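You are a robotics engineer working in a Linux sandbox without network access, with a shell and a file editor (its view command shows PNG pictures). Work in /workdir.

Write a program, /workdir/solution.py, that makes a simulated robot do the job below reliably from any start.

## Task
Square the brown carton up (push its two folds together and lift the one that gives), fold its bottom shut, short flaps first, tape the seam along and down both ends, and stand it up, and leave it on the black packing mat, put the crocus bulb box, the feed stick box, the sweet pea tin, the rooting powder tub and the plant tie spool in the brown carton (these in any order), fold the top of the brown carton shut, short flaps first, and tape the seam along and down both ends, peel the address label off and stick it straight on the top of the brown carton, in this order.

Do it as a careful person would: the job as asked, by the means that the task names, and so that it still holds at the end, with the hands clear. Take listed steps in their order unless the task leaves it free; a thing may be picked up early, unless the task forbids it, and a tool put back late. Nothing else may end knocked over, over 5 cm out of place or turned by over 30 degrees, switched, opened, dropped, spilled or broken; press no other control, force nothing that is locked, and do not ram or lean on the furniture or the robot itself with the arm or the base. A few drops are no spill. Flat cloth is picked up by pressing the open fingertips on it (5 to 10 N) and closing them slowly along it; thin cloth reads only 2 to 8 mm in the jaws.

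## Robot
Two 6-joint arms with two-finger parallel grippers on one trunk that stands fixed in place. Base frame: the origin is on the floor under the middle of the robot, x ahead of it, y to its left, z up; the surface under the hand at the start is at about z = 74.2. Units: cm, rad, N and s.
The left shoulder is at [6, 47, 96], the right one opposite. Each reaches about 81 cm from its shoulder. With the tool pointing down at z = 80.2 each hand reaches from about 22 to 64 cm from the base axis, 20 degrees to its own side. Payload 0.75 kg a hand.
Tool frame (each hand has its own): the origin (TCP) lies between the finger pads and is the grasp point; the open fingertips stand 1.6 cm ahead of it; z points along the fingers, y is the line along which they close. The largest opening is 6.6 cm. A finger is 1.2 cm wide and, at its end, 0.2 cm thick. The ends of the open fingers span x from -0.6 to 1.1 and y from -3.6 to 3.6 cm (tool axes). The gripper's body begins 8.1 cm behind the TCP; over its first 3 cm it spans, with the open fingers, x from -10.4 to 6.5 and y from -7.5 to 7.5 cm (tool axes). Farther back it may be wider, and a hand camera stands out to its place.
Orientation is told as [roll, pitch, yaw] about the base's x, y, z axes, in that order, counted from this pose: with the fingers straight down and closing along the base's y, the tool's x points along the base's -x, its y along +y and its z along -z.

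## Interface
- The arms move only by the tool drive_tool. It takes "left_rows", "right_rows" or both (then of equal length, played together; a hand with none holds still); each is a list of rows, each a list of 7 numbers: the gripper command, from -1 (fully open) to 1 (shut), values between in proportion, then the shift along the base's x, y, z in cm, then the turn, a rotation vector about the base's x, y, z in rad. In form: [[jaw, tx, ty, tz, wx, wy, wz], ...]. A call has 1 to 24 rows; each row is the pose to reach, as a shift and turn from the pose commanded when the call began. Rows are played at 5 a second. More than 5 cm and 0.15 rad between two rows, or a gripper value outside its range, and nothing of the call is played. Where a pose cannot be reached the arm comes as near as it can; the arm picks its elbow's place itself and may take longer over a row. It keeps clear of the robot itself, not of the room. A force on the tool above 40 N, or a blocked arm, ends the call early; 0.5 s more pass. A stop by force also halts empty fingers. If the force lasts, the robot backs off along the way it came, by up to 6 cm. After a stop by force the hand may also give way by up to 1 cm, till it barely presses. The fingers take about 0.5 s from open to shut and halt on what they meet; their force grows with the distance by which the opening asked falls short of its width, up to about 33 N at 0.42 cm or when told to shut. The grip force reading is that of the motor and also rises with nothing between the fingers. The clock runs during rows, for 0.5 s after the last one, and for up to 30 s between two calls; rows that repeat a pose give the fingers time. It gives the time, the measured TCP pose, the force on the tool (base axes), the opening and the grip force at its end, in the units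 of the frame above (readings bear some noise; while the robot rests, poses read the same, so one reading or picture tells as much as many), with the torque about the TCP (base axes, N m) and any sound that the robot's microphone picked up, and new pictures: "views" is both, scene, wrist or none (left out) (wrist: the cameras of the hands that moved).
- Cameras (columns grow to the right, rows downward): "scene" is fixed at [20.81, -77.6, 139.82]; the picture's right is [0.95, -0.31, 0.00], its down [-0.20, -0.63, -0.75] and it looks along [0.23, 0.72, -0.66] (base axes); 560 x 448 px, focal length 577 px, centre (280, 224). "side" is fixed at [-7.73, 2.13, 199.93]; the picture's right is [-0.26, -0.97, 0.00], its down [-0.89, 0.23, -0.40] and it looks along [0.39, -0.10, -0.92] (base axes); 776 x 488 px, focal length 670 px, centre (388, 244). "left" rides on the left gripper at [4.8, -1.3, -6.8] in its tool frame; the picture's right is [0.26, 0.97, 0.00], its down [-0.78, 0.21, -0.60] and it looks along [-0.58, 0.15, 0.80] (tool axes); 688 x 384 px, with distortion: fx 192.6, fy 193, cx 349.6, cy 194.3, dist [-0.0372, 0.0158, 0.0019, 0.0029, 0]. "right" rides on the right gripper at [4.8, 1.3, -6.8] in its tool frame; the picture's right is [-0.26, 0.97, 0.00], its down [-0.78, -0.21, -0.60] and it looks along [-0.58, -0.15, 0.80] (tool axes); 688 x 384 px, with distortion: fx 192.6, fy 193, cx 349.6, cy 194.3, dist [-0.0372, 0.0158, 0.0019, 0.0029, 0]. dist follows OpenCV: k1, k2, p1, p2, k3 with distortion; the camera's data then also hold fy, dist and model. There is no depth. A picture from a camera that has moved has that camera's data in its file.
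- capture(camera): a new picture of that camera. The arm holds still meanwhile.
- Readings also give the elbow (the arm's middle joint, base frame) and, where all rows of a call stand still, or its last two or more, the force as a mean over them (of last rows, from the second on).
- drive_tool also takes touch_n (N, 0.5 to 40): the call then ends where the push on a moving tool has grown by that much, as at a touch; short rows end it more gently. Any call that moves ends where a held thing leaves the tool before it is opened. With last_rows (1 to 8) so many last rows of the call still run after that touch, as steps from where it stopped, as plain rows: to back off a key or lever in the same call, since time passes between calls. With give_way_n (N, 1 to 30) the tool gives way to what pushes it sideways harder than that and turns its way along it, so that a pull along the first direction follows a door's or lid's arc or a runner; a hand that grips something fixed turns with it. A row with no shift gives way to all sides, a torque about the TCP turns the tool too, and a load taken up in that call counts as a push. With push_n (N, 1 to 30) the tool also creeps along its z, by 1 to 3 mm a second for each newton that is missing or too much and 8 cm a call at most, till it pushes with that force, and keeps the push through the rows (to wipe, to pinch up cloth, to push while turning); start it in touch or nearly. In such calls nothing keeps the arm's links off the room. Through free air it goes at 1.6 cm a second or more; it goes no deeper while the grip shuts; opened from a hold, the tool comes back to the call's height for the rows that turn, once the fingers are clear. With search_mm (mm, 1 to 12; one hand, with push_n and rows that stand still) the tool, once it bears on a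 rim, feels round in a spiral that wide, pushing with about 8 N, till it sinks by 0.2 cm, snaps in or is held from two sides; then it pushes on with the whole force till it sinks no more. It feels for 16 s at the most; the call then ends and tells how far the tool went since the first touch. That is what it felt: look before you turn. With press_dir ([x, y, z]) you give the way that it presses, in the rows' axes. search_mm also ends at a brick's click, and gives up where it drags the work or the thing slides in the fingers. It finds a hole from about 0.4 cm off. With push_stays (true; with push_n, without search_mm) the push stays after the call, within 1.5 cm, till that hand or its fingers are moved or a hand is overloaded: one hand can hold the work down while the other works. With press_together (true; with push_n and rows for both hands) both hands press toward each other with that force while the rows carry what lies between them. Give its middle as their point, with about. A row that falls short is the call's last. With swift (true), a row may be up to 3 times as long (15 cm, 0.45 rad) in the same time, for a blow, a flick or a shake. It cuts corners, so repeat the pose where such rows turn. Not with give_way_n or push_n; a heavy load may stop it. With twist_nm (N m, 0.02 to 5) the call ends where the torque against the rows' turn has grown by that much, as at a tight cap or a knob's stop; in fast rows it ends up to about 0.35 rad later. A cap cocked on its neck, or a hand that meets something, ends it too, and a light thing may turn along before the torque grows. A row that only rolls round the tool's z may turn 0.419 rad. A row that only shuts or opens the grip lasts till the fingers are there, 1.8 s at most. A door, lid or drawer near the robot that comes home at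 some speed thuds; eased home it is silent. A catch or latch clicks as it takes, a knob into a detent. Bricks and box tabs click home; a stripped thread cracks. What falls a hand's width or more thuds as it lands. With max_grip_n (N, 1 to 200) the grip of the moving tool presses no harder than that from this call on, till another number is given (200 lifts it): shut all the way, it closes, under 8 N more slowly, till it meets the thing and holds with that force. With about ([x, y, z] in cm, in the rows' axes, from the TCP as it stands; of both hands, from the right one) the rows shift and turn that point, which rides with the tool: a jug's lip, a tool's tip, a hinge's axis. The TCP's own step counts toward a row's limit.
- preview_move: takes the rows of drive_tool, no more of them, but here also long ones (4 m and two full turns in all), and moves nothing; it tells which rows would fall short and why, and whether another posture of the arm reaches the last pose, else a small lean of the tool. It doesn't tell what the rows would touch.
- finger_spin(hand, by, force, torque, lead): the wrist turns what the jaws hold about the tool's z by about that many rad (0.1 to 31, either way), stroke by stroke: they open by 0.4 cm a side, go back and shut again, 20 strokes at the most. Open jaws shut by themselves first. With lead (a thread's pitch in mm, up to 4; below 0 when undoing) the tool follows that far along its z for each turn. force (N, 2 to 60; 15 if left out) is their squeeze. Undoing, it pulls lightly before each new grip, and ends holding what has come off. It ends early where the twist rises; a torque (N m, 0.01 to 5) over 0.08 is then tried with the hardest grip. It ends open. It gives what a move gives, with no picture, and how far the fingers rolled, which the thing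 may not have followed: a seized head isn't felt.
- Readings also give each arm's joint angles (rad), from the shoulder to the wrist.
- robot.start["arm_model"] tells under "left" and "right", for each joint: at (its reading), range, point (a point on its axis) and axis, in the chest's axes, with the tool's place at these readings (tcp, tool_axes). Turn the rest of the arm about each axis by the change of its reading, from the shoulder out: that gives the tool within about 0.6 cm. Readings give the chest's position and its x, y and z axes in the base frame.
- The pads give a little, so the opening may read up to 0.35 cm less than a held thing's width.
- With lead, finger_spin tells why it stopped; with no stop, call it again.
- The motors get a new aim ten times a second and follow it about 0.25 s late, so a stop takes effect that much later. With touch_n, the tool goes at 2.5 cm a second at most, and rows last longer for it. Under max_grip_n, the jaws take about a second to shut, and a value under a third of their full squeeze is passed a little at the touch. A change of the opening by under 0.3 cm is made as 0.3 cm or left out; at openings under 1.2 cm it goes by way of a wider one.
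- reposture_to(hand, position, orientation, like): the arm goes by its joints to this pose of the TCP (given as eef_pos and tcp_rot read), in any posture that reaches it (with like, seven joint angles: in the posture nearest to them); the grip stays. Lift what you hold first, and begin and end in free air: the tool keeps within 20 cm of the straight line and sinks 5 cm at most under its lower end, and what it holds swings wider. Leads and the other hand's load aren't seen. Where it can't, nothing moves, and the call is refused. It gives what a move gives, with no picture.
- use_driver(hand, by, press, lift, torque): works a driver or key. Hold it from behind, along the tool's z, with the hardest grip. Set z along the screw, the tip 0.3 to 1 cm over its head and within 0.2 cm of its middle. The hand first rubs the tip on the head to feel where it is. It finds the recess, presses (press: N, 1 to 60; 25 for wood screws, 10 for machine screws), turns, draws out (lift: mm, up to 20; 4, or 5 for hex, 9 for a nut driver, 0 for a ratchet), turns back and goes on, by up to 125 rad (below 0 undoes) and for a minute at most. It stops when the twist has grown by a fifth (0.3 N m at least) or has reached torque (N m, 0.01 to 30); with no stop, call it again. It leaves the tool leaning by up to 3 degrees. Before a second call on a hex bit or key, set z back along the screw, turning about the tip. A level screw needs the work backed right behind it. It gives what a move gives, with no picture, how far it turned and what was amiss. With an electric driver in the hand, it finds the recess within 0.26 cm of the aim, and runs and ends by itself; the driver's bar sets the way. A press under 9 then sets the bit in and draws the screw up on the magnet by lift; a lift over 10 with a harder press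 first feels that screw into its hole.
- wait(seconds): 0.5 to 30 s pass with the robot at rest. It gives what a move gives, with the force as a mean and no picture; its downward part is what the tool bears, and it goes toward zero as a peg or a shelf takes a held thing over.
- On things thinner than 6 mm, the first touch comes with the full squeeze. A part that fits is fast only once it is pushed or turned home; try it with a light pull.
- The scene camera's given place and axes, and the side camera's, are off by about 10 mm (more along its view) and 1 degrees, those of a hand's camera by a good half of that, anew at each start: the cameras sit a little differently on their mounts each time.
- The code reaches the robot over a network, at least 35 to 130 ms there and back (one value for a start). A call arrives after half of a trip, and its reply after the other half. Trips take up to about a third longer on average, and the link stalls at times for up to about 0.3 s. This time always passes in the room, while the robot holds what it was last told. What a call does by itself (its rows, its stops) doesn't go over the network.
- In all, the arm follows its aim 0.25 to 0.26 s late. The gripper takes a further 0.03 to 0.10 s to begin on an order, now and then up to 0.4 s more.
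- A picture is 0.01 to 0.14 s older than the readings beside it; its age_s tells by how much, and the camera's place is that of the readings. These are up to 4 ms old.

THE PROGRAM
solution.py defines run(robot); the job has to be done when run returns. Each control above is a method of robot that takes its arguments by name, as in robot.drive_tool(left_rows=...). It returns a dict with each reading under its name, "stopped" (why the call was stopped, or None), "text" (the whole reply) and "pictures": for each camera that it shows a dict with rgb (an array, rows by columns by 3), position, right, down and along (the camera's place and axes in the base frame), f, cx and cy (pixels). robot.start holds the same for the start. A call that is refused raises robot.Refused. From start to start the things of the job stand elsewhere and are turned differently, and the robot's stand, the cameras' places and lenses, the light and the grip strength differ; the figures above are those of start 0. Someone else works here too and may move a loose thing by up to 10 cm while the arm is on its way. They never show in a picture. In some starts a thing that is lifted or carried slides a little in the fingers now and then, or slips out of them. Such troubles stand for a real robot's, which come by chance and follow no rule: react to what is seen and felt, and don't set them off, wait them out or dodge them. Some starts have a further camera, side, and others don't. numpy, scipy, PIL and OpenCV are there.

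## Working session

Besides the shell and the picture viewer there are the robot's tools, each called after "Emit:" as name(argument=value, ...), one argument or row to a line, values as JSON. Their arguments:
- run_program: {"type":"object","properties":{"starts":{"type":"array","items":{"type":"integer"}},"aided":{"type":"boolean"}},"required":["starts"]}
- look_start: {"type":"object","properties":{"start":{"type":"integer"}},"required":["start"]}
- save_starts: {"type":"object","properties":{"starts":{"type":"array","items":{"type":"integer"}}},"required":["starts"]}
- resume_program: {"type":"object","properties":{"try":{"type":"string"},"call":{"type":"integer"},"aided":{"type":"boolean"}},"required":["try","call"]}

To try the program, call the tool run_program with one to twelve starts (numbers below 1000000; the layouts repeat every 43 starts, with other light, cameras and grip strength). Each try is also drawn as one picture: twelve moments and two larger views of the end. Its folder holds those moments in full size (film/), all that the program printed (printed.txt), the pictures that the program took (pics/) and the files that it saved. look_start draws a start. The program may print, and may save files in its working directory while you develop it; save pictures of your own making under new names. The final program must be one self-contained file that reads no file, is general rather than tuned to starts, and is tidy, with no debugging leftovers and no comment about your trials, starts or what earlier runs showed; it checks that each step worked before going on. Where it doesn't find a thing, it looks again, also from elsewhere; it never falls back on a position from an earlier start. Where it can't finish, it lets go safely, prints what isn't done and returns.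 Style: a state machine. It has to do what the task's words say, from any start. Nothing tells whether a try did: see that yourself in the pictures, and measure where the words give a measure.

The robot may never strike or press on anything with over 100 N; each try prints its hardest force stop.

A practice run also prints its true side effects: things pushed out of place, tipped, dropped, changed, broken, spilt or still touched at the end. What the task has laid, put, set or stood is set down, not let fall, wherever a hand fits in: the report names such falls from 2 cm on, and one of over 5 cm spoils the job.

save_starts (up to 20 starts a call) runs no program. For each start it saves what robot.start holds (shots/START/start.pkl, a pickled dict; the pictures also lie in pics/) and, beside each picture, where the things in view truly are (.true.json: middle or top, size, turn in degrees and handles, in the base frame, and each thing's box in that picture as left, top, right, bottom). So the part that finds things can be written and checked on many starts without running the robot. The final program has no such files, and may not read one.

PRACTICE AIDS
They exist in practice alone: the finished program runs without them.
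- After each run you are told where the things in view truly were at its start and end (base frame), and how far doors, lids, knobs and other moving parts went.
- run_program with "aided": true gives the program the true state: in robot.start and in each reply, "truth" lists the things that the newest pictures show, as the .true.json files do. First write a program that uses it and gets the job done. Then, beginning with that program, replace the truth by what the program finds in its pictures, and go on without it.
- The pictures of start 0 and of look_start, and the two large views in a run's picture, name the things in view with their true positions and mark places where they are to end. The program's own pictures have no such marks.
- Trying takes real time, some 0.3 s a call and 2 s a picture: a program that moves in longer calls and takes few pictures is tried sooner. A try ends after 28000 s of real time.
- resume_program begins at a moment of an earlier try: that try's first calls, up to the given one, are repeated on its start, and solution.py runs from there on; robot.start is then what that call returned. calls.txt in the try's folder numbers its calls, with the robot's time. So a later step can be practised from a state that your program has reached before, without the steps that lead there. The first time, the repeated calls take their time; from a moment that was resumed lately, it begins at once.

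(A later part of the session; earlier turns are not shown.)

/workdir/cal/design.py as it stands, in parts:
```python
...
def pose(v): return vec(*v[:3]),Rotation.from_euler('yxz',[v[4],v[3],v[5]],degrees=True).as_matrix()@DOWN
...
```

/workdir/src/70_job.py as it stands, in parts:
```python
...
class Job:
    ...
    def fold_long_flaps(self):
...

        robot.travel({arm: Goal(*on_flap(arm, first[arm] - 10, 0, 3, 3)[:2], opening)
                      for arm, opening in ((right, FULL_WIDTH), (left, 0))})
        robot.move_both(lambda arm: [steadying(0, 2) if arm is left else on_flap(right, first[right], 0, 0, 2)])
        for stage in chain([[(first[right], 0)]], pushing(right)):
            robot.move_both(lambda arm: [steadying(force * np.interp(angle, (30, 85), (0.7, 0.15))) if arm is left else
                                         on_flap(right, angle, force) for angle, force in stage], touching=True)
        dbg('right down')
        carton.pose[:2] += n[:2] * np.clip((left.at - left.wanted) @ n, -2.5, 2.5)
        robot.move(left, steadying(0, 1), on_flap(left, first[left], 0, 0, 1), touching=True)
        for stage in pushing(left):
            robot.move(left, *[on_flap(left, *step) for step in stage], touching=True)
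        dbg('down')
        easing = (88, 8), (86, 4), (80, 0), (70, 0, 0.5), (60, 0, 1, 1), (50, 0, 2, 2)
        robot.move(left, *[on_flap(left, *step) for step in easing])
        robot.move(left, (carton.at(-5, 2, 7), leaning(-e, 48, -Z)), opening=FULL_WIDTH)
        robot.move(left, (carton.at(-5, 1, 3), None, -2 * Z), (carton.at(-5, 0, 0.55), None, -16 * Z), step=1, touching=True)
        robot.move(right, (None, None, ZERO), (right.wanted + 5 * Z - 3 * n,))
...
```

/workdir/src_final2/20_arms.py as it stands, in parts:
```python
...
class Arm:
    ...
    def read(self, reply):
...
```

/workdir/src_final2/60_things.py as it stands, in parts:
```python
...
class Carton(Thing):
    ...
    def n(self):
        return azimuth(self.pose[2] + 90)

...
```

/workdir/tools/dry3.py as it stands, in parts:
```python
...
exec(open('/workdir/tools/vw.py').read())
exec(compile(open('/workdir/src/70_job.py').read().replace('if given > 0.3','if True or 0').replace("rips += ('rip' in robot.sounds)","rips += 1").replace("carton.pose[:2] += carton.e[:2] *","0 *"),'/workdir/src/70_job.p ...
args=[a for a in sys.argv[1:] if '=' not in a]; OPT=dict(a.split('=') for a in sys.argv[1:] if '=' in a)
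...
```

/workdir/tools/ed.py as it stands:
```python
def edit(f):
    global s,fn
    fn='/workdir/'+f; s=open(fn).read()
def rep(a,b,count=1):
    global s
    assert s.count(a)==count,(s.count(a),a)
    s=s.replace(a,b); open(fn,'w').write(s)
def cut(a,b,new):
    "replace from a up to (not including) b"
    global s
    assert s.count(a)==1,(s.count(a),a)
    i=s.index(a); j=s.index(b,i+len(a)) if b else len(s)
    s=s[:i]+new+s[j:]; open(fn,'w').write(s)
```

Emit:
resume_program(
  try="210_start148",
  call=512,
  aided=true,
)

```text
start 148: the program ran to its end; ended at 971 s after 102 calls; force stops 0; side effects: sw carton back top is still touched; sw carton front top is still touched; picture: runs/214_start148/film.png
truly, at the start (base frame, cm): brown carton middle [38.5, -14.5, 74.4], turned -90.0 degrees; black packing mat top [38.5, -22.0, 74.2], turned 90.0 degrees; crocus bulb box middle [38.4, 2.7, 76.1], turned -5.0 degrees; brown carton inside top [34.0, -14.5, 82.0], turned -90.0 degrees; feed stick box middle [41.9, 13.3, 75.2], turned 29.0 degrees; sweet pea tin middle [54.9, 10.0, 75.1], turned -132.0 degrees; rooting powder tub middle [58.0, -13.9, 76.0], turned 23.0 degrees; plant tie spool middle [49.9, 1.5, 76.1], turned -15.0 degrees; address label middle [61.5, -32.0, 81.5], turned -90.0 degrees; brown carton back wall middle [38.5, -29.5, 75.3], turned to 178.0 degrees (shut 90.0, open 0.0); brown carton back bottom flap middle [29.6, -29.5, 75.3], turned to 0.0 degrees (shut 90.0, open 0.0); brown carton front bottom flap middle [29.6, -14.5, 74.4], turned to 0.0 degrees (shut 90.0, open 0.0); brown carton left wall middle [38.5, -11.0, 75.0], turned to 2.0 degrees (shut 90.0, open 0.0); brown carton left bottom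 flap middle [30.0, -11.0, 75.0], turned to 0.0 degrees (shut 90.0, open 0.0); brown carton right wall middle [38.5, -33.0, 74.6], turned to 2.0 degrees (shut 90.0, open 0.0); brown carton right bottom flap middle [30.0, -33.0, 74.6], turned to -0.0 degrees (shut 90.0, open 0.0)
truly, at the end (base frame, cm): brown carton middle [31.5, -19.9, 79.4], turned 131.0 degrees; rooting powder tub middle [34.9, -16.4, 80.9], turned -102.0 degrees; address label middle [61.5, -32.0, 81.5], turned -90.0 degrees; brown carton right top flap middle [32.3, -8.9, 83.9], turned to 92.9 degrees (shut 90.0, open 0.0); brown carton front top flap middle [34.4, -17.3, 84.5], turned to 90.4 degrees (shut 90.0, open 0.0); brown carton back top flap middle [39.8, -11.7, 84.5], turned to 90.4 degrees (shut 90.0, open 0.0); brown carton right wall middle [29.7, -6.1, 79.4], turned to 87.4 degrees (shut 90.0, open 0.0); brown carton back wall middle [42.6, -9.2, 79.4], turned to 92.6 degrees (shut 90.0, open 0.0); brown carton left top flap middle [41.9, -20.2, 83.8], turned to 94.5 degrees (shut 90.0, open 0.0); brown carton left bottom flap middle [41.9, -20.2, 74.7], turned to 89.7 degrees (shut 90.0, open 0.0); brown carton left wall middle [44.5, -22.9, 79.4], turned to 87.4 degrees (shut 90.0, open 0.0); red tape gun middle [42.5, -50.7, 76.9], turned 9.0 degrees; label feeder middle [64.1, -32.0, 77.7], turned -90.0 degrees; leaflet middle [72.9, -3.0, 87.3], turned -90.0 degrees
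truly, parts that move: brown carton back wall turns from 90 (shut) to 0 (open) degrees: 178 at the start, 92.6 to 178 on the way, 92.6 at the end; brown carton back bottom flap turns from 90 (shut) to 0 (open) degrees: 0 at the start, 0 to 90 on the way, 90 at the end; brown carton front bottom flap turns from 90 (shut) to 0 (open) degrees: 0 at the start, 0 to 0 on the way, 0 at the end; brown carton left wall turns from 90 (shut) to 0 (open) degrees: 2 at the start, 2 to 87.4 on the way, 87.4 at the end; brown carton left bottom flap turns from 90 (shut) to 0 (open) degrees: 0 at the start, 0 to 89.8 on the way, 89.7 at the end; brown carton right wall turns from 90 (shut) to 0 (open) degrees: 2 at the start, 2 to 87.4 on the way, 87.4 at the end; brown carton right bottom flap turns from 90 (shut) to 0 (open) degrees: -0 at the start, -0 to 89.8 on the way, 89.7 at the end; brown carton front top flap turns from 90 (shut) to 0 (open) degrees: -35.3 at the start, -35.3 to 90.4 on the way, 90.4 at the end
20:11:37 90:F12.0/10.4@92,L7.0['btf88', 'ftf90']
 end #614 t971 real 71
```

```bash
cd /workdir; cut -c1-400 runs/214_start148/log.txt
```

```text
== #512 t879 r0 x_flap
#flap -31:F2.6/2.1@-34,L5.8['btf-19', 'ftf-21'] -14:F3.9/3.1@-16,L5.9['btf-15', 'ftf-8'] 3:F5.2/3.8@3,L6.2['btf-13', 'ftf8'] 20:F6.0/4.9@19,L6.4['btf-12', 'ftf23'] 38:F6.5/5.9@35,L6.3['btf-12', 'ftf37'] 55:F6.9/6.6@51,L6.3['btf-12', 'ftf51'] 72:F9.1/9.2@67,L6.2['btf-12', 'ftf67'] 90:F12.0/11.2@89,L5.2['btf-15', 'ftf90']
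#531 right down l[-0.8 -0.4 -0.4] F[0 1 3] w0.0 r[-0.4 -0.2 -0.4] F[ 4  1 11] w6.6 _[ 31.6 -19.9  79.4] y131 t90 btf-15 bw92 ftf90 ltf94 lw87 rtf93
#flap -31:F2.9/2.2@-31,L5.3['btf-16', 'ftf90'] -14:F4.4/2.4@-9,L5.8['btf1', 'ftf90'] 3:F4.6/1.2@13,L6.1['btf20', 'ftf90'] 20:F3.4/2.3@20,L6.1['btf26', 'ftf90'] 38:F4.5/4.1@34,L6.1['btf38', 'ftf90'] 55:F6.3/5.5@53,L6.2['btf54', 'ftf90'] 72:F9.5/7.5@75,L6.3['btf74', 'ftf90'] 90:F12.0/10.5@92,L6.2['btf90', 'ftf90']
#548 down l[-1.3 -0.1 -0.7] F[-1  0 12] w0.0 r[-0.4 -0.2 -0.4] F[ 4  1 10] w6.6 _[ 31.6 -19.9  79.4] y131 t90 btf90 bw92 ftf90 ltf94 lw87 rtf92 rw87
#552 held l[-0.1  0.3  0.2] F[-2  3 14] w6.6 r[-0.   0.  -0.1] F[ 6  3 -1] w6.6 _[ 31.6 -19.9  79.4] y131 t90 btf90 bw92 ftf90 ltf94 lw87 rtf92 rw87
#556 see carton [ 37.3 -14.6 -48.9  -3.5  90.   90.   60.4  90. ] q1.8 moved 0.1 carton off [ 0.3 -0.1 -0.1]_[ 31.6 -19.9  79.4] y131 t90 btf90 bw92 ftf90 ltf94 lw87 rtf92 rw87
#570 see carton [ 37.3 -14.6 -48.6  -3.   90.   90.   52.4  57.3] q1.8 moved 0.1 carton off [ 0.2 -0.1 -0.4]_[ 31.6 -19.9  79.4] y131 t90 btf52 bw92 ftf53 ltf94 lw87 rtf92 rw87
#flap 24:F3.2/2.7@21,L6.1['btf52', 'ftf53'] 34:F4.9/4.2@31,L6.3['btf52', 'ftf53'] 43:F6.3/5.8@40,L6.2['btf52', 'ftf53'] 52:F6.7/6.3@49,L5.9['btf52', 'ftf53'] 62:F7.3/6.9@59,L5.8['btf53', 'ftf58'] 71:F8.9/8.2@70,L5.6['btf53', 'ftf68'] 80:F10.4/9.5@80,L5.4['btf52', 'ftf80'] 90:F12.0/11.2@89,L5.3['btf52', 'ftf90']
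#589 right down l[-1.4 -0.7 -0.2] F[-2  2  1] w0.0 r[-0.2 -0.2 -0.4] F[ 3  1 14] w6.6 _[ 31.6 -19.9  79.4] y131 t90 btf52 bw92 ftf90 ltf94 lw87 rtf92 rw87
#flap 24:F3.9/0.5@40,L6.8['btf52', 'ftf90'] 34:F2.7/0.5@41,L6.5['btf52', 'ftf90'] 43:F2.7/0.5@48,L6.7['btf52', 'ftf90'] 52:F2.7/1.1@52,L6.6['btf54', 'ftf90'] 62:F3.9/1.7@65,L6.7['btf64', 'ftf90'] 71:F6.9/4.3@76,L6.8['btf74', 'ftf90'] 80:F10.3/6.5@90,L7.0['btf87', 'ftf90']   #605 MOVED brown carton by [-0.7 -0.6  0.   0.   0. ] in fold_long_flaps
90:F12.0/10.4@92,L7.0['btf88', 'ftf90']
#606 down l[-2.  -0.6 -0.7] F[-2 -3 11] w0.0 r[-0.2 -0.2 -0.4] F[ 2  1 12] w6.6 _[ 31.5 -19.9  79.4] y131 t90 btf88 bw92 ftf90 ltf94 lw87 rtf92 rw87
#610 held l[0.  0.  0.2] F[ 0  4 15] w6.6 r[ 0.  -0.1 -0.3] F[5 4 0] w6.6 _[ 31.5 -19.9  79.4] y131 t90 btf90 bw92 ftf90 ltf94 lw87 rtf92 rw87
#614 see carton [ 37.2 -14.6 -48.6  -3.2  90.   90.   67.5  90. ] q1.9 moved 1.4 carton off [ 0.2 -0.1 -0.4]_[ 31.5 -19.9  79.4] y131 t90 btf90 bw92 ftf90 ltf94 lw87 rtf92 rw87
end #614 t971 real 71
```

```bash
cd /workdir; cat > tmp/e.py <<'EOF'
exec(open('tools/ed.py').read()); edit('src/70_job.py')
rep('''        carton.pose[:2] += n[:2] * np.clip((left.at - left.wanted) @ n, -2.5, 2.5)
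''','''        if first[left] < 10:            # the left finger lies on its flap, so it tells how far the carton was shoved
            carton.pose[:2] += n[:2] * np.clip((left.at - left.wanted) @ n, -2.5, 2.5)
''')
EOF
python3 tmp/e.py; ls runs/209_start142 runs/209_start142/film; ls runs/209_start142/pics | tail -12; cat tmp/look.py
```

```text
runs/209_start142:
calls.txt
film
film.png
pics
printed.txt
solution.py

runs/209_start142/film:
00_0s.png
01_65s.png
02_145s.png
03_213s.png
04_312s.png
05_488s.png
06_582s.png
07_759s.png
08_837s.png
09_944s.png
10_1086s.png
11_1131s.png
650_scene.json
650_scene.png
651_side.json
651_side.png
665_scene.json
665_scene.png
696_left.json
696_left.png
697_scene.json
697_scene.png
698_side.json
698_side.png
def x_ends(self,name):
    robot,c=self.robot,self.carton; ims=[]
    for arm,s in ((self.right,1),(self.left,-1))[bool(self.in_hand):]:
        t=c.at(11.3*s,0,-3); goals=[]
        for dip,turn,roll,d in product((30,45,20,55),(0,30,-30),(-X,-Z,Y,-Y,X),(20,25)):
            sight=-(s*azimuth(c.pose[2]+turn)*cos(dip)+Z*sin(dip))
            g=Goal(t-d*sight,frame(sight,roll)@about(Y,15),point=self.eyes.mounts[arm.side][0])
            if robot.clearance(arm,g)>2.5: goals.append(g); break
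        if not goals: print('no view',s); ims.append(np.zeros((300,300,3),np.uint8)); continue
        try: robot.travel({arm:goals[0]})
        except Failed as e: print('no view',e); ims.append(np.zeros((300,300,3),np.uint8)); continue
        v=self.eyes.look(arm.side)[0]
        u,w=v.pixels(t[None])[0].astype(int); im=cv2.copyMakeBorder(v.rgb[:,:,::-1].copy(),200,200,200,200,0)
        ims.append(cv2.resize(im[w+115:w+285,u+115:u+285],(300,300),interpolation=cv2.INTER_CUBIC))
    cv2.imwrite(name,np.hstack(ims))
_ct=Job.check_tape
def check_tape(self):
    nxt=_ct(self); x_ends(self,'ends_%s.png'%{'turn_over':'bottom','slide_over':'top','seal':'short%d'%LINK.n}[nxt]); return nxt
Job.check_tape=check_tape
def x_seal(self):
    self.attempt=0
    try: self.seal()
    except Failed as e:
        print('FAILED',e)
        for arm in self.right,self.left: self.draw_back(arm)
    else: self.robot.move(self.left, (None, None, ZERO), (self.left.wanted + 6 * self.carton.n + 5 * Z,))
    if self.in_hand: self.robot.travel({self.right:Goal(*self.on_seam(22,8,-10)[:2],0,ROLLER)})
    LINK.capture(camera='scene'); x_ends(self,'ends.png')
    return 'done'
def in_hand():
    LINK.capture(camera='right'); g=T('red tape gun'); R=JOB.right
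    if not g: return '-'
    h=(vec(*g['handles'][0])-R.p)@R.tool; c=(vec(*g['centre'])-R.p)@R.tool; d=c-h
    return 'h%s c%s lean %.1f w%.2f'%(h,c,np.degrees((d[2]-0.23)/9.35),R.width)
_tg=Job.take_gun
def take_gun(self):
    _tg(self); print('#%d inhand'%LINK.n,in_hand(),'roll',self.handle_roll())
Job.take_gun=take_gun
_os=Job.tape_end
def tape_end(self,end,heights,tilt):
    if end<0: print('#%d inhand'%LINK.n,in_hand())
    _os(self,end,heights,tilt)
Job.tape_end=tape_end
_seat=TapeGun.seat
def seat(views,arm):
    r=_seat(views,arm); print('#%d looked %.1f x%.1fz%.1f'%(LINK.n,-r[2],r[0],r[1]),in_hand())
    out=[]
    for v in views:
        d=dict(vars(v)); d['rgb']=cv2.imencode('.png',v.rgb)[1]; d['open']=np.packbits(v.open); d['inside']=np.packbits(v.inside); d['colours']=None; d['arms']=None; out.append(d)
    pickle.dump(('s','C',out,T('red tape gun'),arm.p,arm.tool,JOB.carton.pose,JOB.carton.rim,arm.width),open('seat%03d.pkl'%LINK.n,'wb'))
    return r
TapeGun.seat=staticmethod(seat)
```

View /workdir/runs/209_start142/film.png

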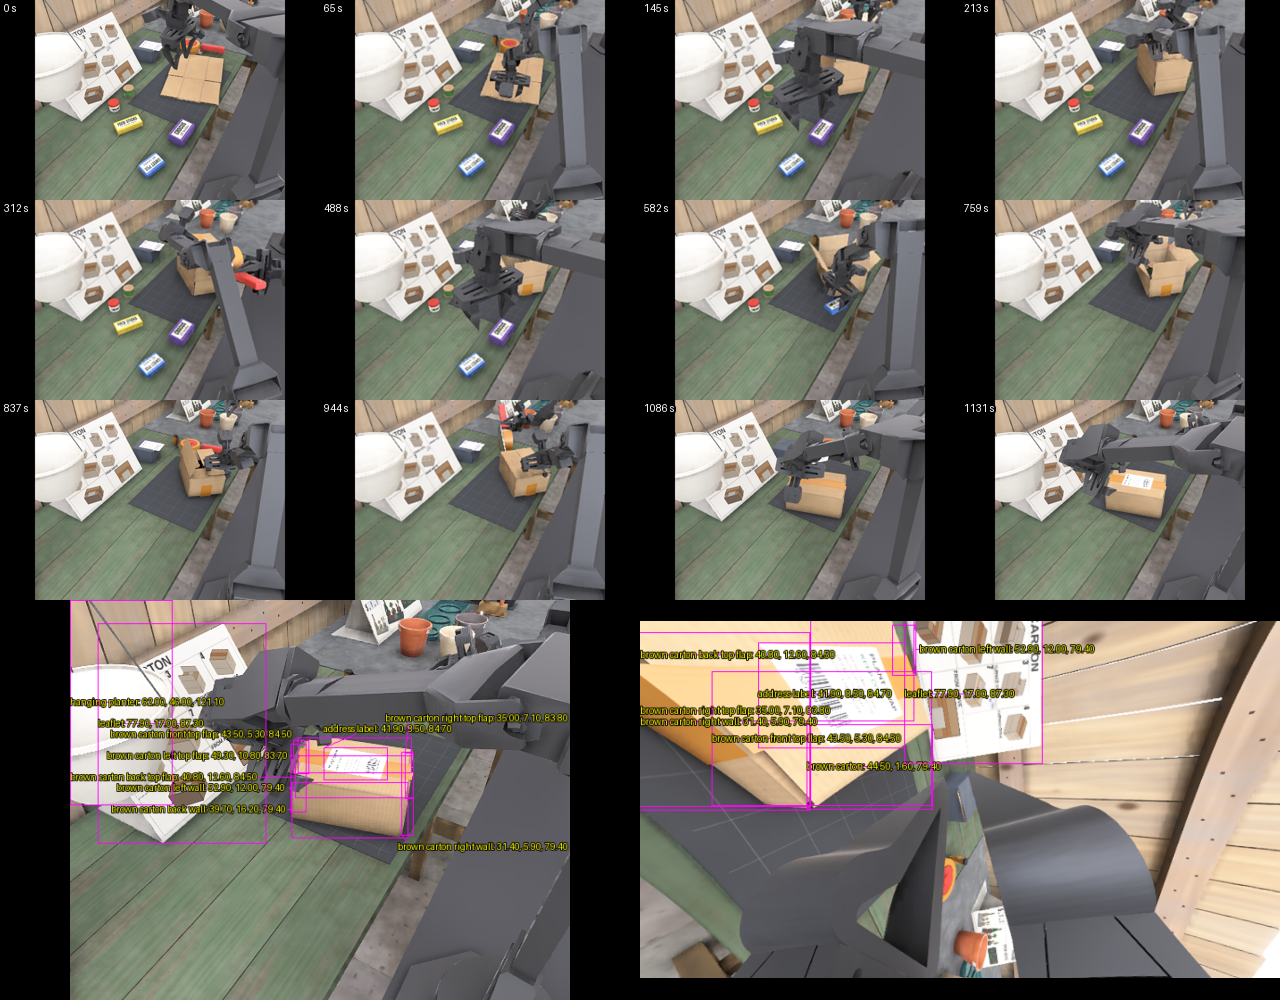

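```bash
cd /workdir; ./mkfinal; cp solution.py final3.py; python3 -m pyflakes solution.py 2>/dev/null | head
```

```text
2223 lines
```

Emit:
run_program(
  starts=[152,153,155,156,157,158,159,160,161,162,163,164],
)

```text
start 152: the program ran to its end; ended at 1189 s after 720 calls; force stops 0; side effects: none; picture: runs/215_start152/film.png
truly, at the start (base frame, cm): brown carton middle [34.7, -6.2, 74.4], turned -78.0 degrees; black packing mat top [38.5, -12.0, 74.2], turned 90.0 degrees; crocus bulb box middle [30.6, 19.0, 76.0], turned -150.0 degrees; brown carton inside top [30.4, -7.1, 82.0], turned -78.0 degrees; feed stick box middle [45.1, 19.2, 75.2], turned -166.0 degrees; sweet pea tin middle [56.6, 16.6, 75.1], turned -12.0 degrees; rooting powder tub middle [57.7, -2.6, 76.0], turned 9.0 degrees; plant tie spool middle [57.1, 5.5, 76.0], turned -124.0 degrees; address label middle [65.5, -24.3, 81.5], turned -94.0 degrees; brown carton back wall middle [37.9, -20.8, 75.3], turned to 178.0 degrees (shut 90.0, open 0.0); brown carton right wall middle [38.6, -24.3, 74.6], turned to 2.0 degrees (shut 90.0, open 0.0); brown carton back top flap middle [46.6, -19.0, 75.3], turned to 0.0 degrees (shut 90.0, open 0.0); brown carton back bottom flap middle [29.2, -22.7, 75.3], turned to 0.0 degrees (shut 90.0, open 0.0); hanging planter middle [57.0, 36.0, 121.1], turned 90.0 degrees; brown carton right bottom flap middle [30.3, -26.0, 74.6], turned to -0.0 degrees (shut 90.0, open 0.0); brown carton left wall middle [34.0, -2.7, 75.0], turned to 2.0 degrees (shut 90.0, open 0.0)
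truly, at the end (base frame, cm): brown carton middle [42.3, -8.4, 79.4], turned -166.0 degrees; black packing mat top [38.5, -12.0, 74.2], turned 90.0 degrees; address label middle [40.1, -1.2, 84.7], turned -76.0 degrees; brown carton right top flap middle [32.9, -2.8, 83.9], turned to 92.7 degrees (shut 90.0, open 0.0); brown carton front top flap middle [41.4, -4.7, 84.5], turned to 90.4 degrees (shut 90.0, open 0.0); brown carton back top flap middle [38.9, 2.6, 84.5], turned to 90.3 degrees (shut 90.0, open 0.0); brown carton right wall middle [29.3, -3.8, 79.4], turned to 87.6 degrees (shut 90.0, open 0.0); brown carton left top flap middle [47.3, 0.7, 83.7], turned to 95.9 degrees (shut 90.0, open 0.0); brown carton back wall middle [37.9, 6.3, 79.4], turned to 92.4 degrees (shut 90.0, open 0.0); brown carton left wall middle [50.9, 1.8, 79.4], turned to 87.6 degrees (shut 90.0, open 0.0); hanging planter middle [57.0, 36.0, 121.1], turned 90.0 degrees; red tape gun middle [43.7, -39.4, 76.9], turned 18.0 degrees
truly, parts that move: brown carton back wall turns from 90 (shut) to 0 (open) degrees: 178 at the start, 45 to 178 on the way, 92.4 at the end; brown carton right wall turns from 90 (shut) to 0 (open) degrees: 2 at the start, 2 to 135 on the way, 87.6 at the end; brown carton back top flap turns from 90 (shut) to 0 (open) degrees: 0 at the start, -74.4 to 90.4 on the way, 90.3 at the end; brown carton back bottom flap turns from 90 (shut) to 0 (open) degrees: 0 at the start, -1.8 to 90.5 on the way, 90 at the end; brown carton right bottom flap turns from 90 (shut) to 0 (open) degrees: -0 at the start, -0 to 162.3 on the way, 89.7 at the end; brown carton left wall turns from 90 (shut) to 0 (open) degrees: 2 at the start, 2 to 135 on the way, 87.6 at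 the end; brown carton front bottom flap turns from 90 (shut) to 0 (open) degrees: 0 at the start, 0 to 90.5 on the way, 90 at the end; brown carton left bottom flap turns from 90 (shut) to 0 (open) degrees: 0 at the start, 0 to 159 on the way, 89.7 at the end
square_up: a finger slipped over a fold

start 153: the program ran to its end; ended at 1465 s after 930 calls; force stops 0; side effects: none; picture: runs/215_start153/film.png
truly, at the start (base frame, cm): brown carton middle [37.5, -7.2, 74.4], turned -110.0 degrees; black packing mat top [38.5, -12.0, 74.2], turned 90.0 degrees; crocus bulb box middle [37.9, 27.1, 76.0], turned 179.0 degrees; brown carton inside top [33.3, -5.7, 82.0], turned -110.0 degrees; feed stick box middle [30.1, 16.7, 75.2], turned -48.0 degrees; sweet pea tin middle [42.8, 12.7, 75.2], turned 11.0 degrees; rooting powder tub middle [54.6, 14.7, 76.0], turned -57.0 degrees; plant tie spool middle [57.0, 7.0, 76.0], turned -80.0 degrees; address label middle [61.6, -22.2, 81.5], turned -86.0 degrees; hanging planter middle [57.0, 36.0, 121.1], turned 90.0 degrees; brown carton back wall middle [32.5, -21.3, 75.3], turned to 178.0 degrees (shut 90.0, open 0.0); brown carton back top flap middle [40.9, -24.3, 75.3], turned to 0.0 degrees (shut 90.0, open 0.0); brown carton back bottom flap middle [24.2, -18.4, 75.3], turned to 0.0 degrees (shut 90.0, open 0.0); brown carton front top flap middle [45.9, -10.2, 74.4], turned to 0.0 degrees (shut 90.0, open 0.0); brown carton left wall middle [38.7, -3.9, 75.0], turned to 2.0 degrees (shut 90.0, open 0.0); brown carton left top flap middle [46.7, -6.7, 75.0], turned to 0.0 degrees (shut 90.0, open 0.0)
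truly, at the end (base frame, cm): brown carton middle [32.2, -15.5, 79.4], turned 132.0 degrees; sweet pea tin middle [39.1, -7.3, 78.4], turned -46.0 degrees; rooting powder tub middle [36.2, -12.8, 80.7], turned -170.0 degrees; address label middle [61.6, -22.2, 81.5], turned -86.0 degrees; hanging planter middle [57.0, 36.0, 121.1], turned 90.0 degrees; brown carton front top flap middle [34.5, -13.5, 86.8], turned to 53.3 degrees (shut 90.0, open 0.0); tube plug middle [49.6, 59.4, 74.7], turned -90.0 degrees; brown carton left top flap middle [42.5, -15.8, 83.8], turned to 94.2 degrees (shut 90.0, open 0.0); cream windowsill pot middle [41.0, -79.0, 79.0], turned -75.0 degrees; brown carton left wall middle [45.2, -18.5, 79.4], turned to 87.4 degrees (shut 90.0, open 0.0); brown carton left bottom flap middle [42.5, -15.8, 74.7], turned to 89.7 degrees (shut 90.0, open 0.0)
truly, parts that move: brown carton back wall turns from 90 (shut) to 0 (open) degrees: 178 at the start, 45 to 178 on the way, 92.6 at the end; brown carton back top flap turns from 90 (shut) to 0 (open) degrees: 0 at the start, -71.1 to 90.5 on the way, 53.3 at the end; brown carton back bottom flap turns from 90 (shut) to 0 (open) degrees: 0 at the start, -3 to 90.4 on the way, 90 at the end; brown carton front top flap turns from 90 (shut) to 0 (open) degrees: 0 at the start, -71.3 to 90.4 on the way, 53.3 at the end; brown carton left wall turns from 90 (shut) to 0 (open) degrees: 2 at the start, 2 to 135 on the way, 87.4 at the end; brown carton left top flap turns from 90 (shut) to 0 (open) degrees: 0 at the start, -1 to 157.8 on the way, 94.2 at the end; brown carton left bottom flap turns from 90 (shut) to 0 (open) degrees: 0 at the start, 0 to 160.8 on the way, 89.7 at the end; brown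 carton front bottom flap turns from 90 (shut) to 0 (open) degrees: 0 at the start, 0 to 90.5 on the way, 90 at the end
put_gun_away: the right arm cannot reach [ 64. -39.  97.]
pack: an arm was stopped (stopped in row 3 (right hand): the held thing left the tool; the commanded pose is now the measured one)
pack: the plant tie spool has moved
pack: the plant tie spool has moved
seal: the right arm cannot reach [ 64. -39.  93.]
seal: the right arm cannot reach [ 64. -39.  93.]
seal: the right arm cannot reach [ 64. -39.  93.]
seal: the right arm cannot reach [ 64. -39.  93.]
seal: the right arm cannot reach [ 64. -39.  93.]
seal: the right arm cannot reach [ 64. -39.  93.]
seal: the right arm cannot reach [ 64. -39.  93.]
seal: the right arm cannot reach [ 64. -39.  93.]
Not done: seal and all after it (it did not work in 8 tries).

start 155: the program ran to its end; ended at 1079 s after 662 calls; force stops 0; side effects: none; picture: runs/215_start155/film.png
truly, at the start (base frame, cm): brown carton middle [31.7, -5.8, 74.4], turned -89.0 degrees; black packing mat top [38.5, -7.0, 74.2], turned 90.0 degrees; crocus bulb box middle [32.5, 24.6, 76.0], turned -93.0 degrees; brown carton inside top [27.2, -5.8, 82.0], turned -89.0 degrees; feed stick box middle [40.8, 20.7, 75.2], turned -88.0 degrees; sweet pea tin middle [48.6, 19.0, 75.2], turned 94.0 degrees; rooting powder tub middle [42.3, 29.8, 76.0], turned -82.0 degrees; plant tie spool middle [57.8, 14.2, 76.0], turned 76.0 degrees; address label middle [61.5, -18.8, 81.5], turned -90.0 degrees; hanging planter middle [57.0, 41.0, 121.1], turned 90.0 degrees; brown carton left wall middle [31.6, -2.3, 75.0], turned to 2.0 degrees (shut 90.0, open 0.0); brown carton left bottom flap middle [23.1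, -2.4, 75.0], turned to 0.0 degrees (shut 90.0, open 0.0); brown carton front bottom flap middle [22.8, -5.9, 74.4], turned to 0.0 degrees (shut 90.0, open 0.0); brown carton back wall middle [31.9, -20.8, 75.3], turned to 178.0 degrees (shut 90.0, open 0.0); brown carton back bottom flap middle [23.0, -20.9, 75.3], turned to 0.0 degrees (shut 90.0, open 0.0); brown carton left top flap middle [40.1, -2.1, 75.0], turned to 0.0 degrees (shut 90.0, open 0.0)
truly, at the end (base frame, cm): brown carton middle [43.4, -3.3, 79.4], turned -165.0 degrees; black packing mat top [38.5, -7.0, 74.2], turned 90.0 degrees; address label middle [41.0, 3.8, 84.7], turned -74.0 degrees; brown carton right top flap middle [33.9, 2.2, 83.8], turned to 94.8 degrees (shut 90.0, open 0.0); brown carton front top flap middle [42.4, 0.4, 84.5], turned to 90.3 degrees (shut 90.0, open 0.0); brown carton back top flap middle [39.7, 7.7, 84.5], turned to 90.4 degrees (shut 90.0, open 0.0); brown carton right wall middle [30.2, 1.1, 79.4], turned to 87.5 degrees (shut 90.0, open 0.0); brown carton left top flap middle [48.2, 5.9, 83.8], turned to 95.4 degrees (shut 90.0, open 0.0); brown carton back wall middle [38.7, 11.4, 79.4], turned to 92.5 degrees (shut 90.0, open 0.0); brown carton left wall middle [51.8, 7.1, 79.4], turned to 87.5 degrees (shut 90.0, open 0.0); hanging planter middle [57.0, 41.0, 121.1], turned 90.0 degrees; label feeder middle [64.1, -18.9, 77.7], turned -90.0 degrees; red tape gun middle [54.1, -35.1, 76.9], turned 10.0 degrees
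truly, parts that move: brown carton left wall turns from 90 (shut) to 0 (open) degrees: 2 at the start, 2 to 135 on the way, 87.5 at the end; brown carton left bottom flap turns from 90 (shut) to 0 (open) degrees: 0 at the start, 0 to 158.8 on the way, 89.7 at the end; brown carton front bottom flap turns from 90 (shut) to 0 (open) degrees: 0 at the start, 0 to 90.5 on the way, 90.3 at the end; brown carton back wall turns from 90 (shut) to 0 (open) degrees: 178 at the start, 45 to 178 on the way, 92.5 at the end; brown carton back bottom flap turns from 90 (shut) to 0 (open) degrees: 0 at the start, -1.8 to 90.5 on the way, 90 at the end; brown carton left top flap turns from 90 (shut) to 0 (open) degrees: 0 at the start, -0.4 to 162 on the way, 95.4 at the end; brown carton back top flap turns from 90 (shut) to 0 (open) degrees: 0 at the start, -75.2 to 90.4 on the way, 90.4 at the end; brown carton front top flap turns from 90 (shut) to 0 (open) degrees: 0 at the start, -71.8 to 90.5 on the way, 90.3 at the end

start 156: the program ran to its end; ended at 1403 s after 816 calls; force stops 0; side effects: none; picture: runs/215_start156/film.png
truly, at the start (base frame, cm): brown carton middle [38.2, -14.9, 74.4], turned -71.0 degrees; black packing mat top [43.5, -17.0, 74.2], turned 90.0 degrees; crocus bulb box middle [35.9, 15.7, 76.0], turned -67.0 degrees; brown carton inside top [33.9, -16.4, 82.0], turned -71.0 degrees; feed stick box middle [50.1, 12.9, 75.2], turned -98.0 degrees; sweet pea tin middle [51.0, 26.1, 75.1], turned -5.0 degrees; rooting powder tub middle [61.7, -13.3, 76.0], turned 176.0 degrees; plant tie spool middle [62.1, -4.2, 76.0], turned 126.0 degrees; address label middle [64.9, -27.9, 81.5], turned -102.0 degrees; brown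 carton left wall middle [37.0, -11.6, 75.0], turned to 2.0 degrees (shut 90.0, open 0.0); brown carton left top flap middle [45.0, -8.8, 75.0], turned to 0.0 degrees (shut 90.0, open 0.0); brown carton left bottom flap middle [29.0, -14.4, 75.0], turned to 0.0 degrees (shut 90.0, open 0.0); brown carton front bottom flap middle [29.8, -17.8, 74.4], turned to 0.0 degrees (shut 90.0, open 0.0); brown carton front top flap middle [46.6, -12.0, 74.4], turned to 0.0 degrees (shut 90.0, open 0.0); brown carton back bottom flap middle [34.7, -32.0, 75.3], turned to 0.0 degrees (shut 90.0, open 0.0); hanging planter middle [62.0, 31.0, 121.1], turned 90.0 degrees
truly, at the end (base frame, cm): brown carton middle [44.4, -13.6, 79.4], turned -165.0 degrees; black packing mat top [43.5, -17.0, 74.2], turned 90.0 degrees; address label middle [42.1, -6.4, 84.7], turned -75.0 degrees; brown carton right top flap middle [34.9, -8.1, 84.0], turned to 91.5 degrees (shut 90.0, open 0.0); brown carton front top flap middle [43.4, -10.0, 84.5], turned to 90.2 degrees (shut 90.0, open 0.0); brown carton back top flap middle [40.8, -2.7, 84.5], turned to 90.3 degrees (shut 90.0, open 0.0); brown carton right wall middle [31.3, -9.2, 79.4], turned to 87.6 degrees (shut 90.0, open 0.0); brown carton back wall middle [39.8, 1.0, 79.4], turned to 92.4 degrees (shut 90.0, open 0.0); brown carton left top flap middle [49.2, -4.5, 84.0], turned to 91.3 degrees (shut 90.0, open 0.0); hanging planter middle [62.0, 31.0, 121.1], turned 90.0 degrees; brown carton left wall middle [52.9, -3.4, 79.4], turned to 87.6 degrees (shut 90.0, open 0.0); leaflet middle [77.9, 2.0, 87.3], turned -90.0 degrees; label feeder middle [67.4, -28.4, 77.7], turned -102.0 degrees; red tape gun middle [54.4, -45.7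, 76.9], turned 0.0 degrees
truly, parts that move: brown carton left wall turns from 90 (shut) to 0 (open) degrees: 2 at the start, 2 to 134.8 on the way, 87.6 at the end; brown carton left top flap turns from 90 (shut) to 0 (open) degrees: 0 at the start, -0.4 to 158.9 on the way, 91.3 at the end; brown carton left bottom flap turns from 90 (shut) to 0 (open) degrees: 0 at the start, 0 to 157.8 on the way, 89.7 at the end; brown carton front bottom flap turns from 90 (shut) to 0 (open) degrees: 0 at the start, 0 to 90.5 on the way, 90 at the end; brown carton front top flap turns from 90 (shut) to 0 (open) degrees: 0 at the start, -70.7 to 90.4 on the way, 90.2 at the end; brown carton back bottom flap turns from 90 (shut) to 0 (open) degrees: 0 at the start, -2.6 to 90.5 on the way, 90 at the end; brown carton back wall turns from 90 (shut) to 0 (open) degrees: 178 at the start, 45.2 to 178 on the way, 92.4 at the end; brown carton right bottom flap turns from 90 (shut) to 0 (open) degrees: -0 at the start, -0 to 158.3 on the way, 89.7 at the end
pack: the sweet pea tin has moved
seal: the tape gun sits askew in the hand

start 157: the program ran to its end; ended at 1150 s after 714 calls; force stops 0; side effects: none; picture: runs/215_start157/film.png
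truly, at the start (base frame, cm): brown carton middle [43.5, -9.5, 74.4], turned -90.0 degrees; black packing mat top [43.5, -17.0, 74.2], turned 90.0 degrees; crocus bulb box middle [31.9, 20.3, 76.0], turned -68.0 degrees; brown carton inside top [39.0, -9.5, 82.0], turned -90.0 degrees; feed stick box middle [44.4, 9.1, 75.3], turned 116.0 degrees; sweet pea tin middle [57.1, 16.1, 75.1], turned 92.0 degrees; rooting powder tub middle [59.9, 3.7, 76.1], turned -169.0 degrees; plant tie spool middle [61.6, -13.2, 76.0], turned 28.0 degrees; address label middle [66.5, -27.0, 81.5], turned -90.0 degrees; brown carton left bottom flap middle [35.0, -6.0, 75.0], turned to 0.0 degrees (shut 90.0, open 0.0); brown carton back bottom flap middle [34.6, -24.5, 75.3], turned to 0.0 degrees (shut 90.0, open 0.0); brown carton right bottom flap middle [35.0, -28.0, 74.6], turned to -0.0 degrees (shut 90.0, open 0.0); brown carton back wall middle [43.5, -24.5, 75.3], turned to 178.0 degrees (shut 90.0, open 0.0); brown carton left wall middle [43.5, -6.0, 75.0], turned to 2.0 degrees (shut 90.0, open 0.0); brown carton right wall middle [43.5, -28.0, 74.6], turned to 2.0 degrees (shut 90.0, open 0.0); brown carton front bottom flap middle [34.6, -9.5, 74.4], turned to 0.0 degrees (shut 90.0, open 0.0)
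truly, at the end (base frame, cm): brown carton middle [43.9, -14.1, 79.4], turned -164.0 degrees; black packing mat top [43.5, -17.0, 74.2], turned 90.0 degrees; address label middle [41.5, -6.6, 84.7], turned -74.0 degrees; brown carton right top flap middle [34.5, -8.6, 83.8], turned to 94.8 degrees (shut 90.0, open 0.0); brown carton front top flap middle [42.9, -10.4, 84.5], turned to 90.4 degrees (shut 90.0, open 0.0); brown carton back top flap middle [40.4, -3.1, 84.5], turned to 90.5 degrees (shut 90.0, open 0.0); brown carton right wall middle [30.8, -9.7, 79.4], turned to 88.1 degrees (shut 90.0, open 0.0); brown carton back wall middle [39.3, 0.6, 79.4], turned to 91.9 degrees (shut 90.0, open 0.0); brown carton left top flap middle [48.8, -4.9, 83.8], turned to 94.4 degrees (shut 90.0, open 0.0); hanging planter middle [62.0, 31.0, 121.1], turned 90.0 degrees; brown carton left wall middle [52.4, -3.7, 79.4], turned to 88.1 degrees (shut 90.0, open 0.0); red tape gun middle [48.4, -45.5, 76.9], turned 3.0 degrees; leaflet middle [77.9, 2.0, 87.3], turned -90.0 degrees; label feeder middle [69.1, -27.0, 77.7], turned -90.0 degrees
truly, parts that move: brown carton left bottom flap turns from 90 (shut) to 0 (open) degrees: 0 at the start, 0 to 159 on the way, 89.7 at the end; brown carton back bottom flap turns from 90 (shut) to 0 (open) degrees: 0 at the start, -2.3 to 90.6 on the way, 90 at the end; brown carton right bottom flap turns from 90 (shut) to 0 (open) degrees: -0 at the start, -0 to 160.9 on the way, 89.7 at the end; brown carton back wall turns from 90 (shut) to 0 (open) degrees: 178 at the start, 45 to 178 on the way, 91.9 at the end; brown carton left wall turns from 90 (shut) to 0 (open) degrees: 2 at the start, 2 to 135 on the way, 88.1 at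 the end; brown carton right wall turns from 90 (shut) to 0 (open) degrees: 2 at the start, 2 to 135 on the way, 88.1 at the end; brown carton front bottom flap turns from 90 (shut) to 0 (open) degrees: 0 at the start, 0 to 90.5 on the way, 90 at the end; brown carton back top flap turns from 90 (shut) to 0 (open) degrees: 0 at the start, -72.1 to 90.5 on the way, 90.5 at the end

start 158: the program ran to its end; ended at 1821 s after 1105 calls; force stops 1, the hardest at 40 N; side effects: none; picture: runs/215_start158/film.png
truly, at the start (base frame, cm): brown carton middle [38.5, -4.5, 74.4], turned -90.0 degrees; black packing mat top [38.5, -12.0, 74.2], turned 90.0 degrees; crocus bulb box middle [30.5, 13.3, 76.1], turned -5.0 degrees; brown carton inside top [34.0, -4.5, 82.0], turned -90.0 degrees; feed stick box middle [45.8, 27.0, 75.2], turned -102.0 degrees; sweet pea tin middle [32.6, 25.3, 75.1], turned -45.0 degrees; rooting powder tub middle [57.2, 12.5, 76.0], turned 71.0 degrees; plant tie spool middle [56.3, -8.6, 76.0], turned -112.0 degrees; address label middle [61.5, -22.0, 81.5], turned -90.0 degrees; cream windowsill pot middle [41.0, -79.0, 79.0], turned -75.0 degrees; brown carton left bottom flap middle [30.0, -1.0, 75.0], turned to 0.0 degrees (shut 90.0, open 0.0); brown carton left wall middle [38.5, -1.0, 75.0], turned to 2.0 degrees (shut 90.0, open 0.0); slate windowsill pot middle [40.5, -93.0, 79.0], turned -75.0 degrees; terracotta windowsill pot middle [55.0, -79.0, 79.0], turned -75.0 degrees; brown carton front bottom flap middle [29.6, -4.5, 74.4], turned to 0.0 degrees (shut 90.0, open 0.0); brown carton left top flap middle [47.0, -1.0, 75.0], turned to 0.0 degrees (shut 90.0, open 0.0)
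truly, at the end (base frame, cm): brown carton middle [26.3, -9.9, 79.4], turned 128.0 degrees; black packing mat top [38.5, -12.0, 74.2], turned 90.0 degrees; sweet pea tin middle [34.3, -2.8, 78.4], turned 130.0 degrees; plant tie spool middle [34.5, -2.6, 81.5], turned 119.0 degrees; address label middle [61.5, -22.0, 81.5], turned -90.0 degrees; hanging planter middle [57.0, 36.0, 121.1], turned 90.0 degrees; red tape gun middle [43.1, -40.7, 76.9], turned 4.0 degrees; tube plug middle [49.6, 59.4, 74.7], turned -90.0 degrees; cream windowsill pot middle [41.0, -79.0, 79.0], turned -75.0 degrees; brown carton left top flap middle [36.6, -10.7, 83.8], turned to 94.2 degrees (shut 90.0, open 0.0); brown carton front top flap middle [28.7, -8.0, 86.8], turned to 53.3 degrees (shut 90.0, open 0.0); brown carton left wall middle [39.1, -13.6, 79.4], turned to 87.4 degrees (shut 90.0, open 0.0); brown carton right wall middle [25.1, 3.9, 79.4], turned to 87.4 degrees (shut 90.0, open 0.0)
truly, parts that move: brown carton left bottom flap turns from 90 (shut) to 0 (open) degrees: 0 at the start, 0 to 159.8 on the way, 89.7 at the end; brown carton left wall turns from 90 (shut) to 0 (open) degrees: 2 at the start, 2 to 135 on the way, 87.4 at the end; brown carton front bottom flap turns from 90 (shut) to 0 (open) degrees: 0 at the start, 0 to 90.5 on the way, 90 at the end; brown carton left top flap turns from 90 (shut) to 0 (open) degrees: 0 at the start, -0.9 to 158.7 on the way, 94.2 at the end; brown carton back bottom flap turns from 90 (shut) to 0 (open) degrees: 0 at the start, -1.5 to 90.5 on the way, 90 at the end; brown carton back wall turns from 90 (shut) to 0 (open) degrees: 178 at the start, 45 to 178 on the way, 92.6 at the end; brown carton right bottom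 flap turns from 90 (shut) to 0 (open) degrees: -0 at the start, -0 to 160.6 on the way, 89.7 at the end; brown carton right wall turns from 90 (shut) to 0 (open) degrees: 2 at the start, 2 to 135 on the way, 87.4 at the end
seal: the tape gun sits askew in the hand
seal: the roller does not get round the corner
seal: the tape gun sits askew in the hand
seal: the tape gun sits askew in the hand
seal: the tape gun sits askew in the hand
seal: the tape gun sits askew in the hand
seal: the tape gun sits askew in the hand
seal: the tape gun sits askew in the hand
Not done: seal and all after it (it did not work in 8 tries).

start 159: the program ran to its end; ended at 1196 s after 714 calls; force stops 0; side effects: none; picture: runs/215_start159/film.png
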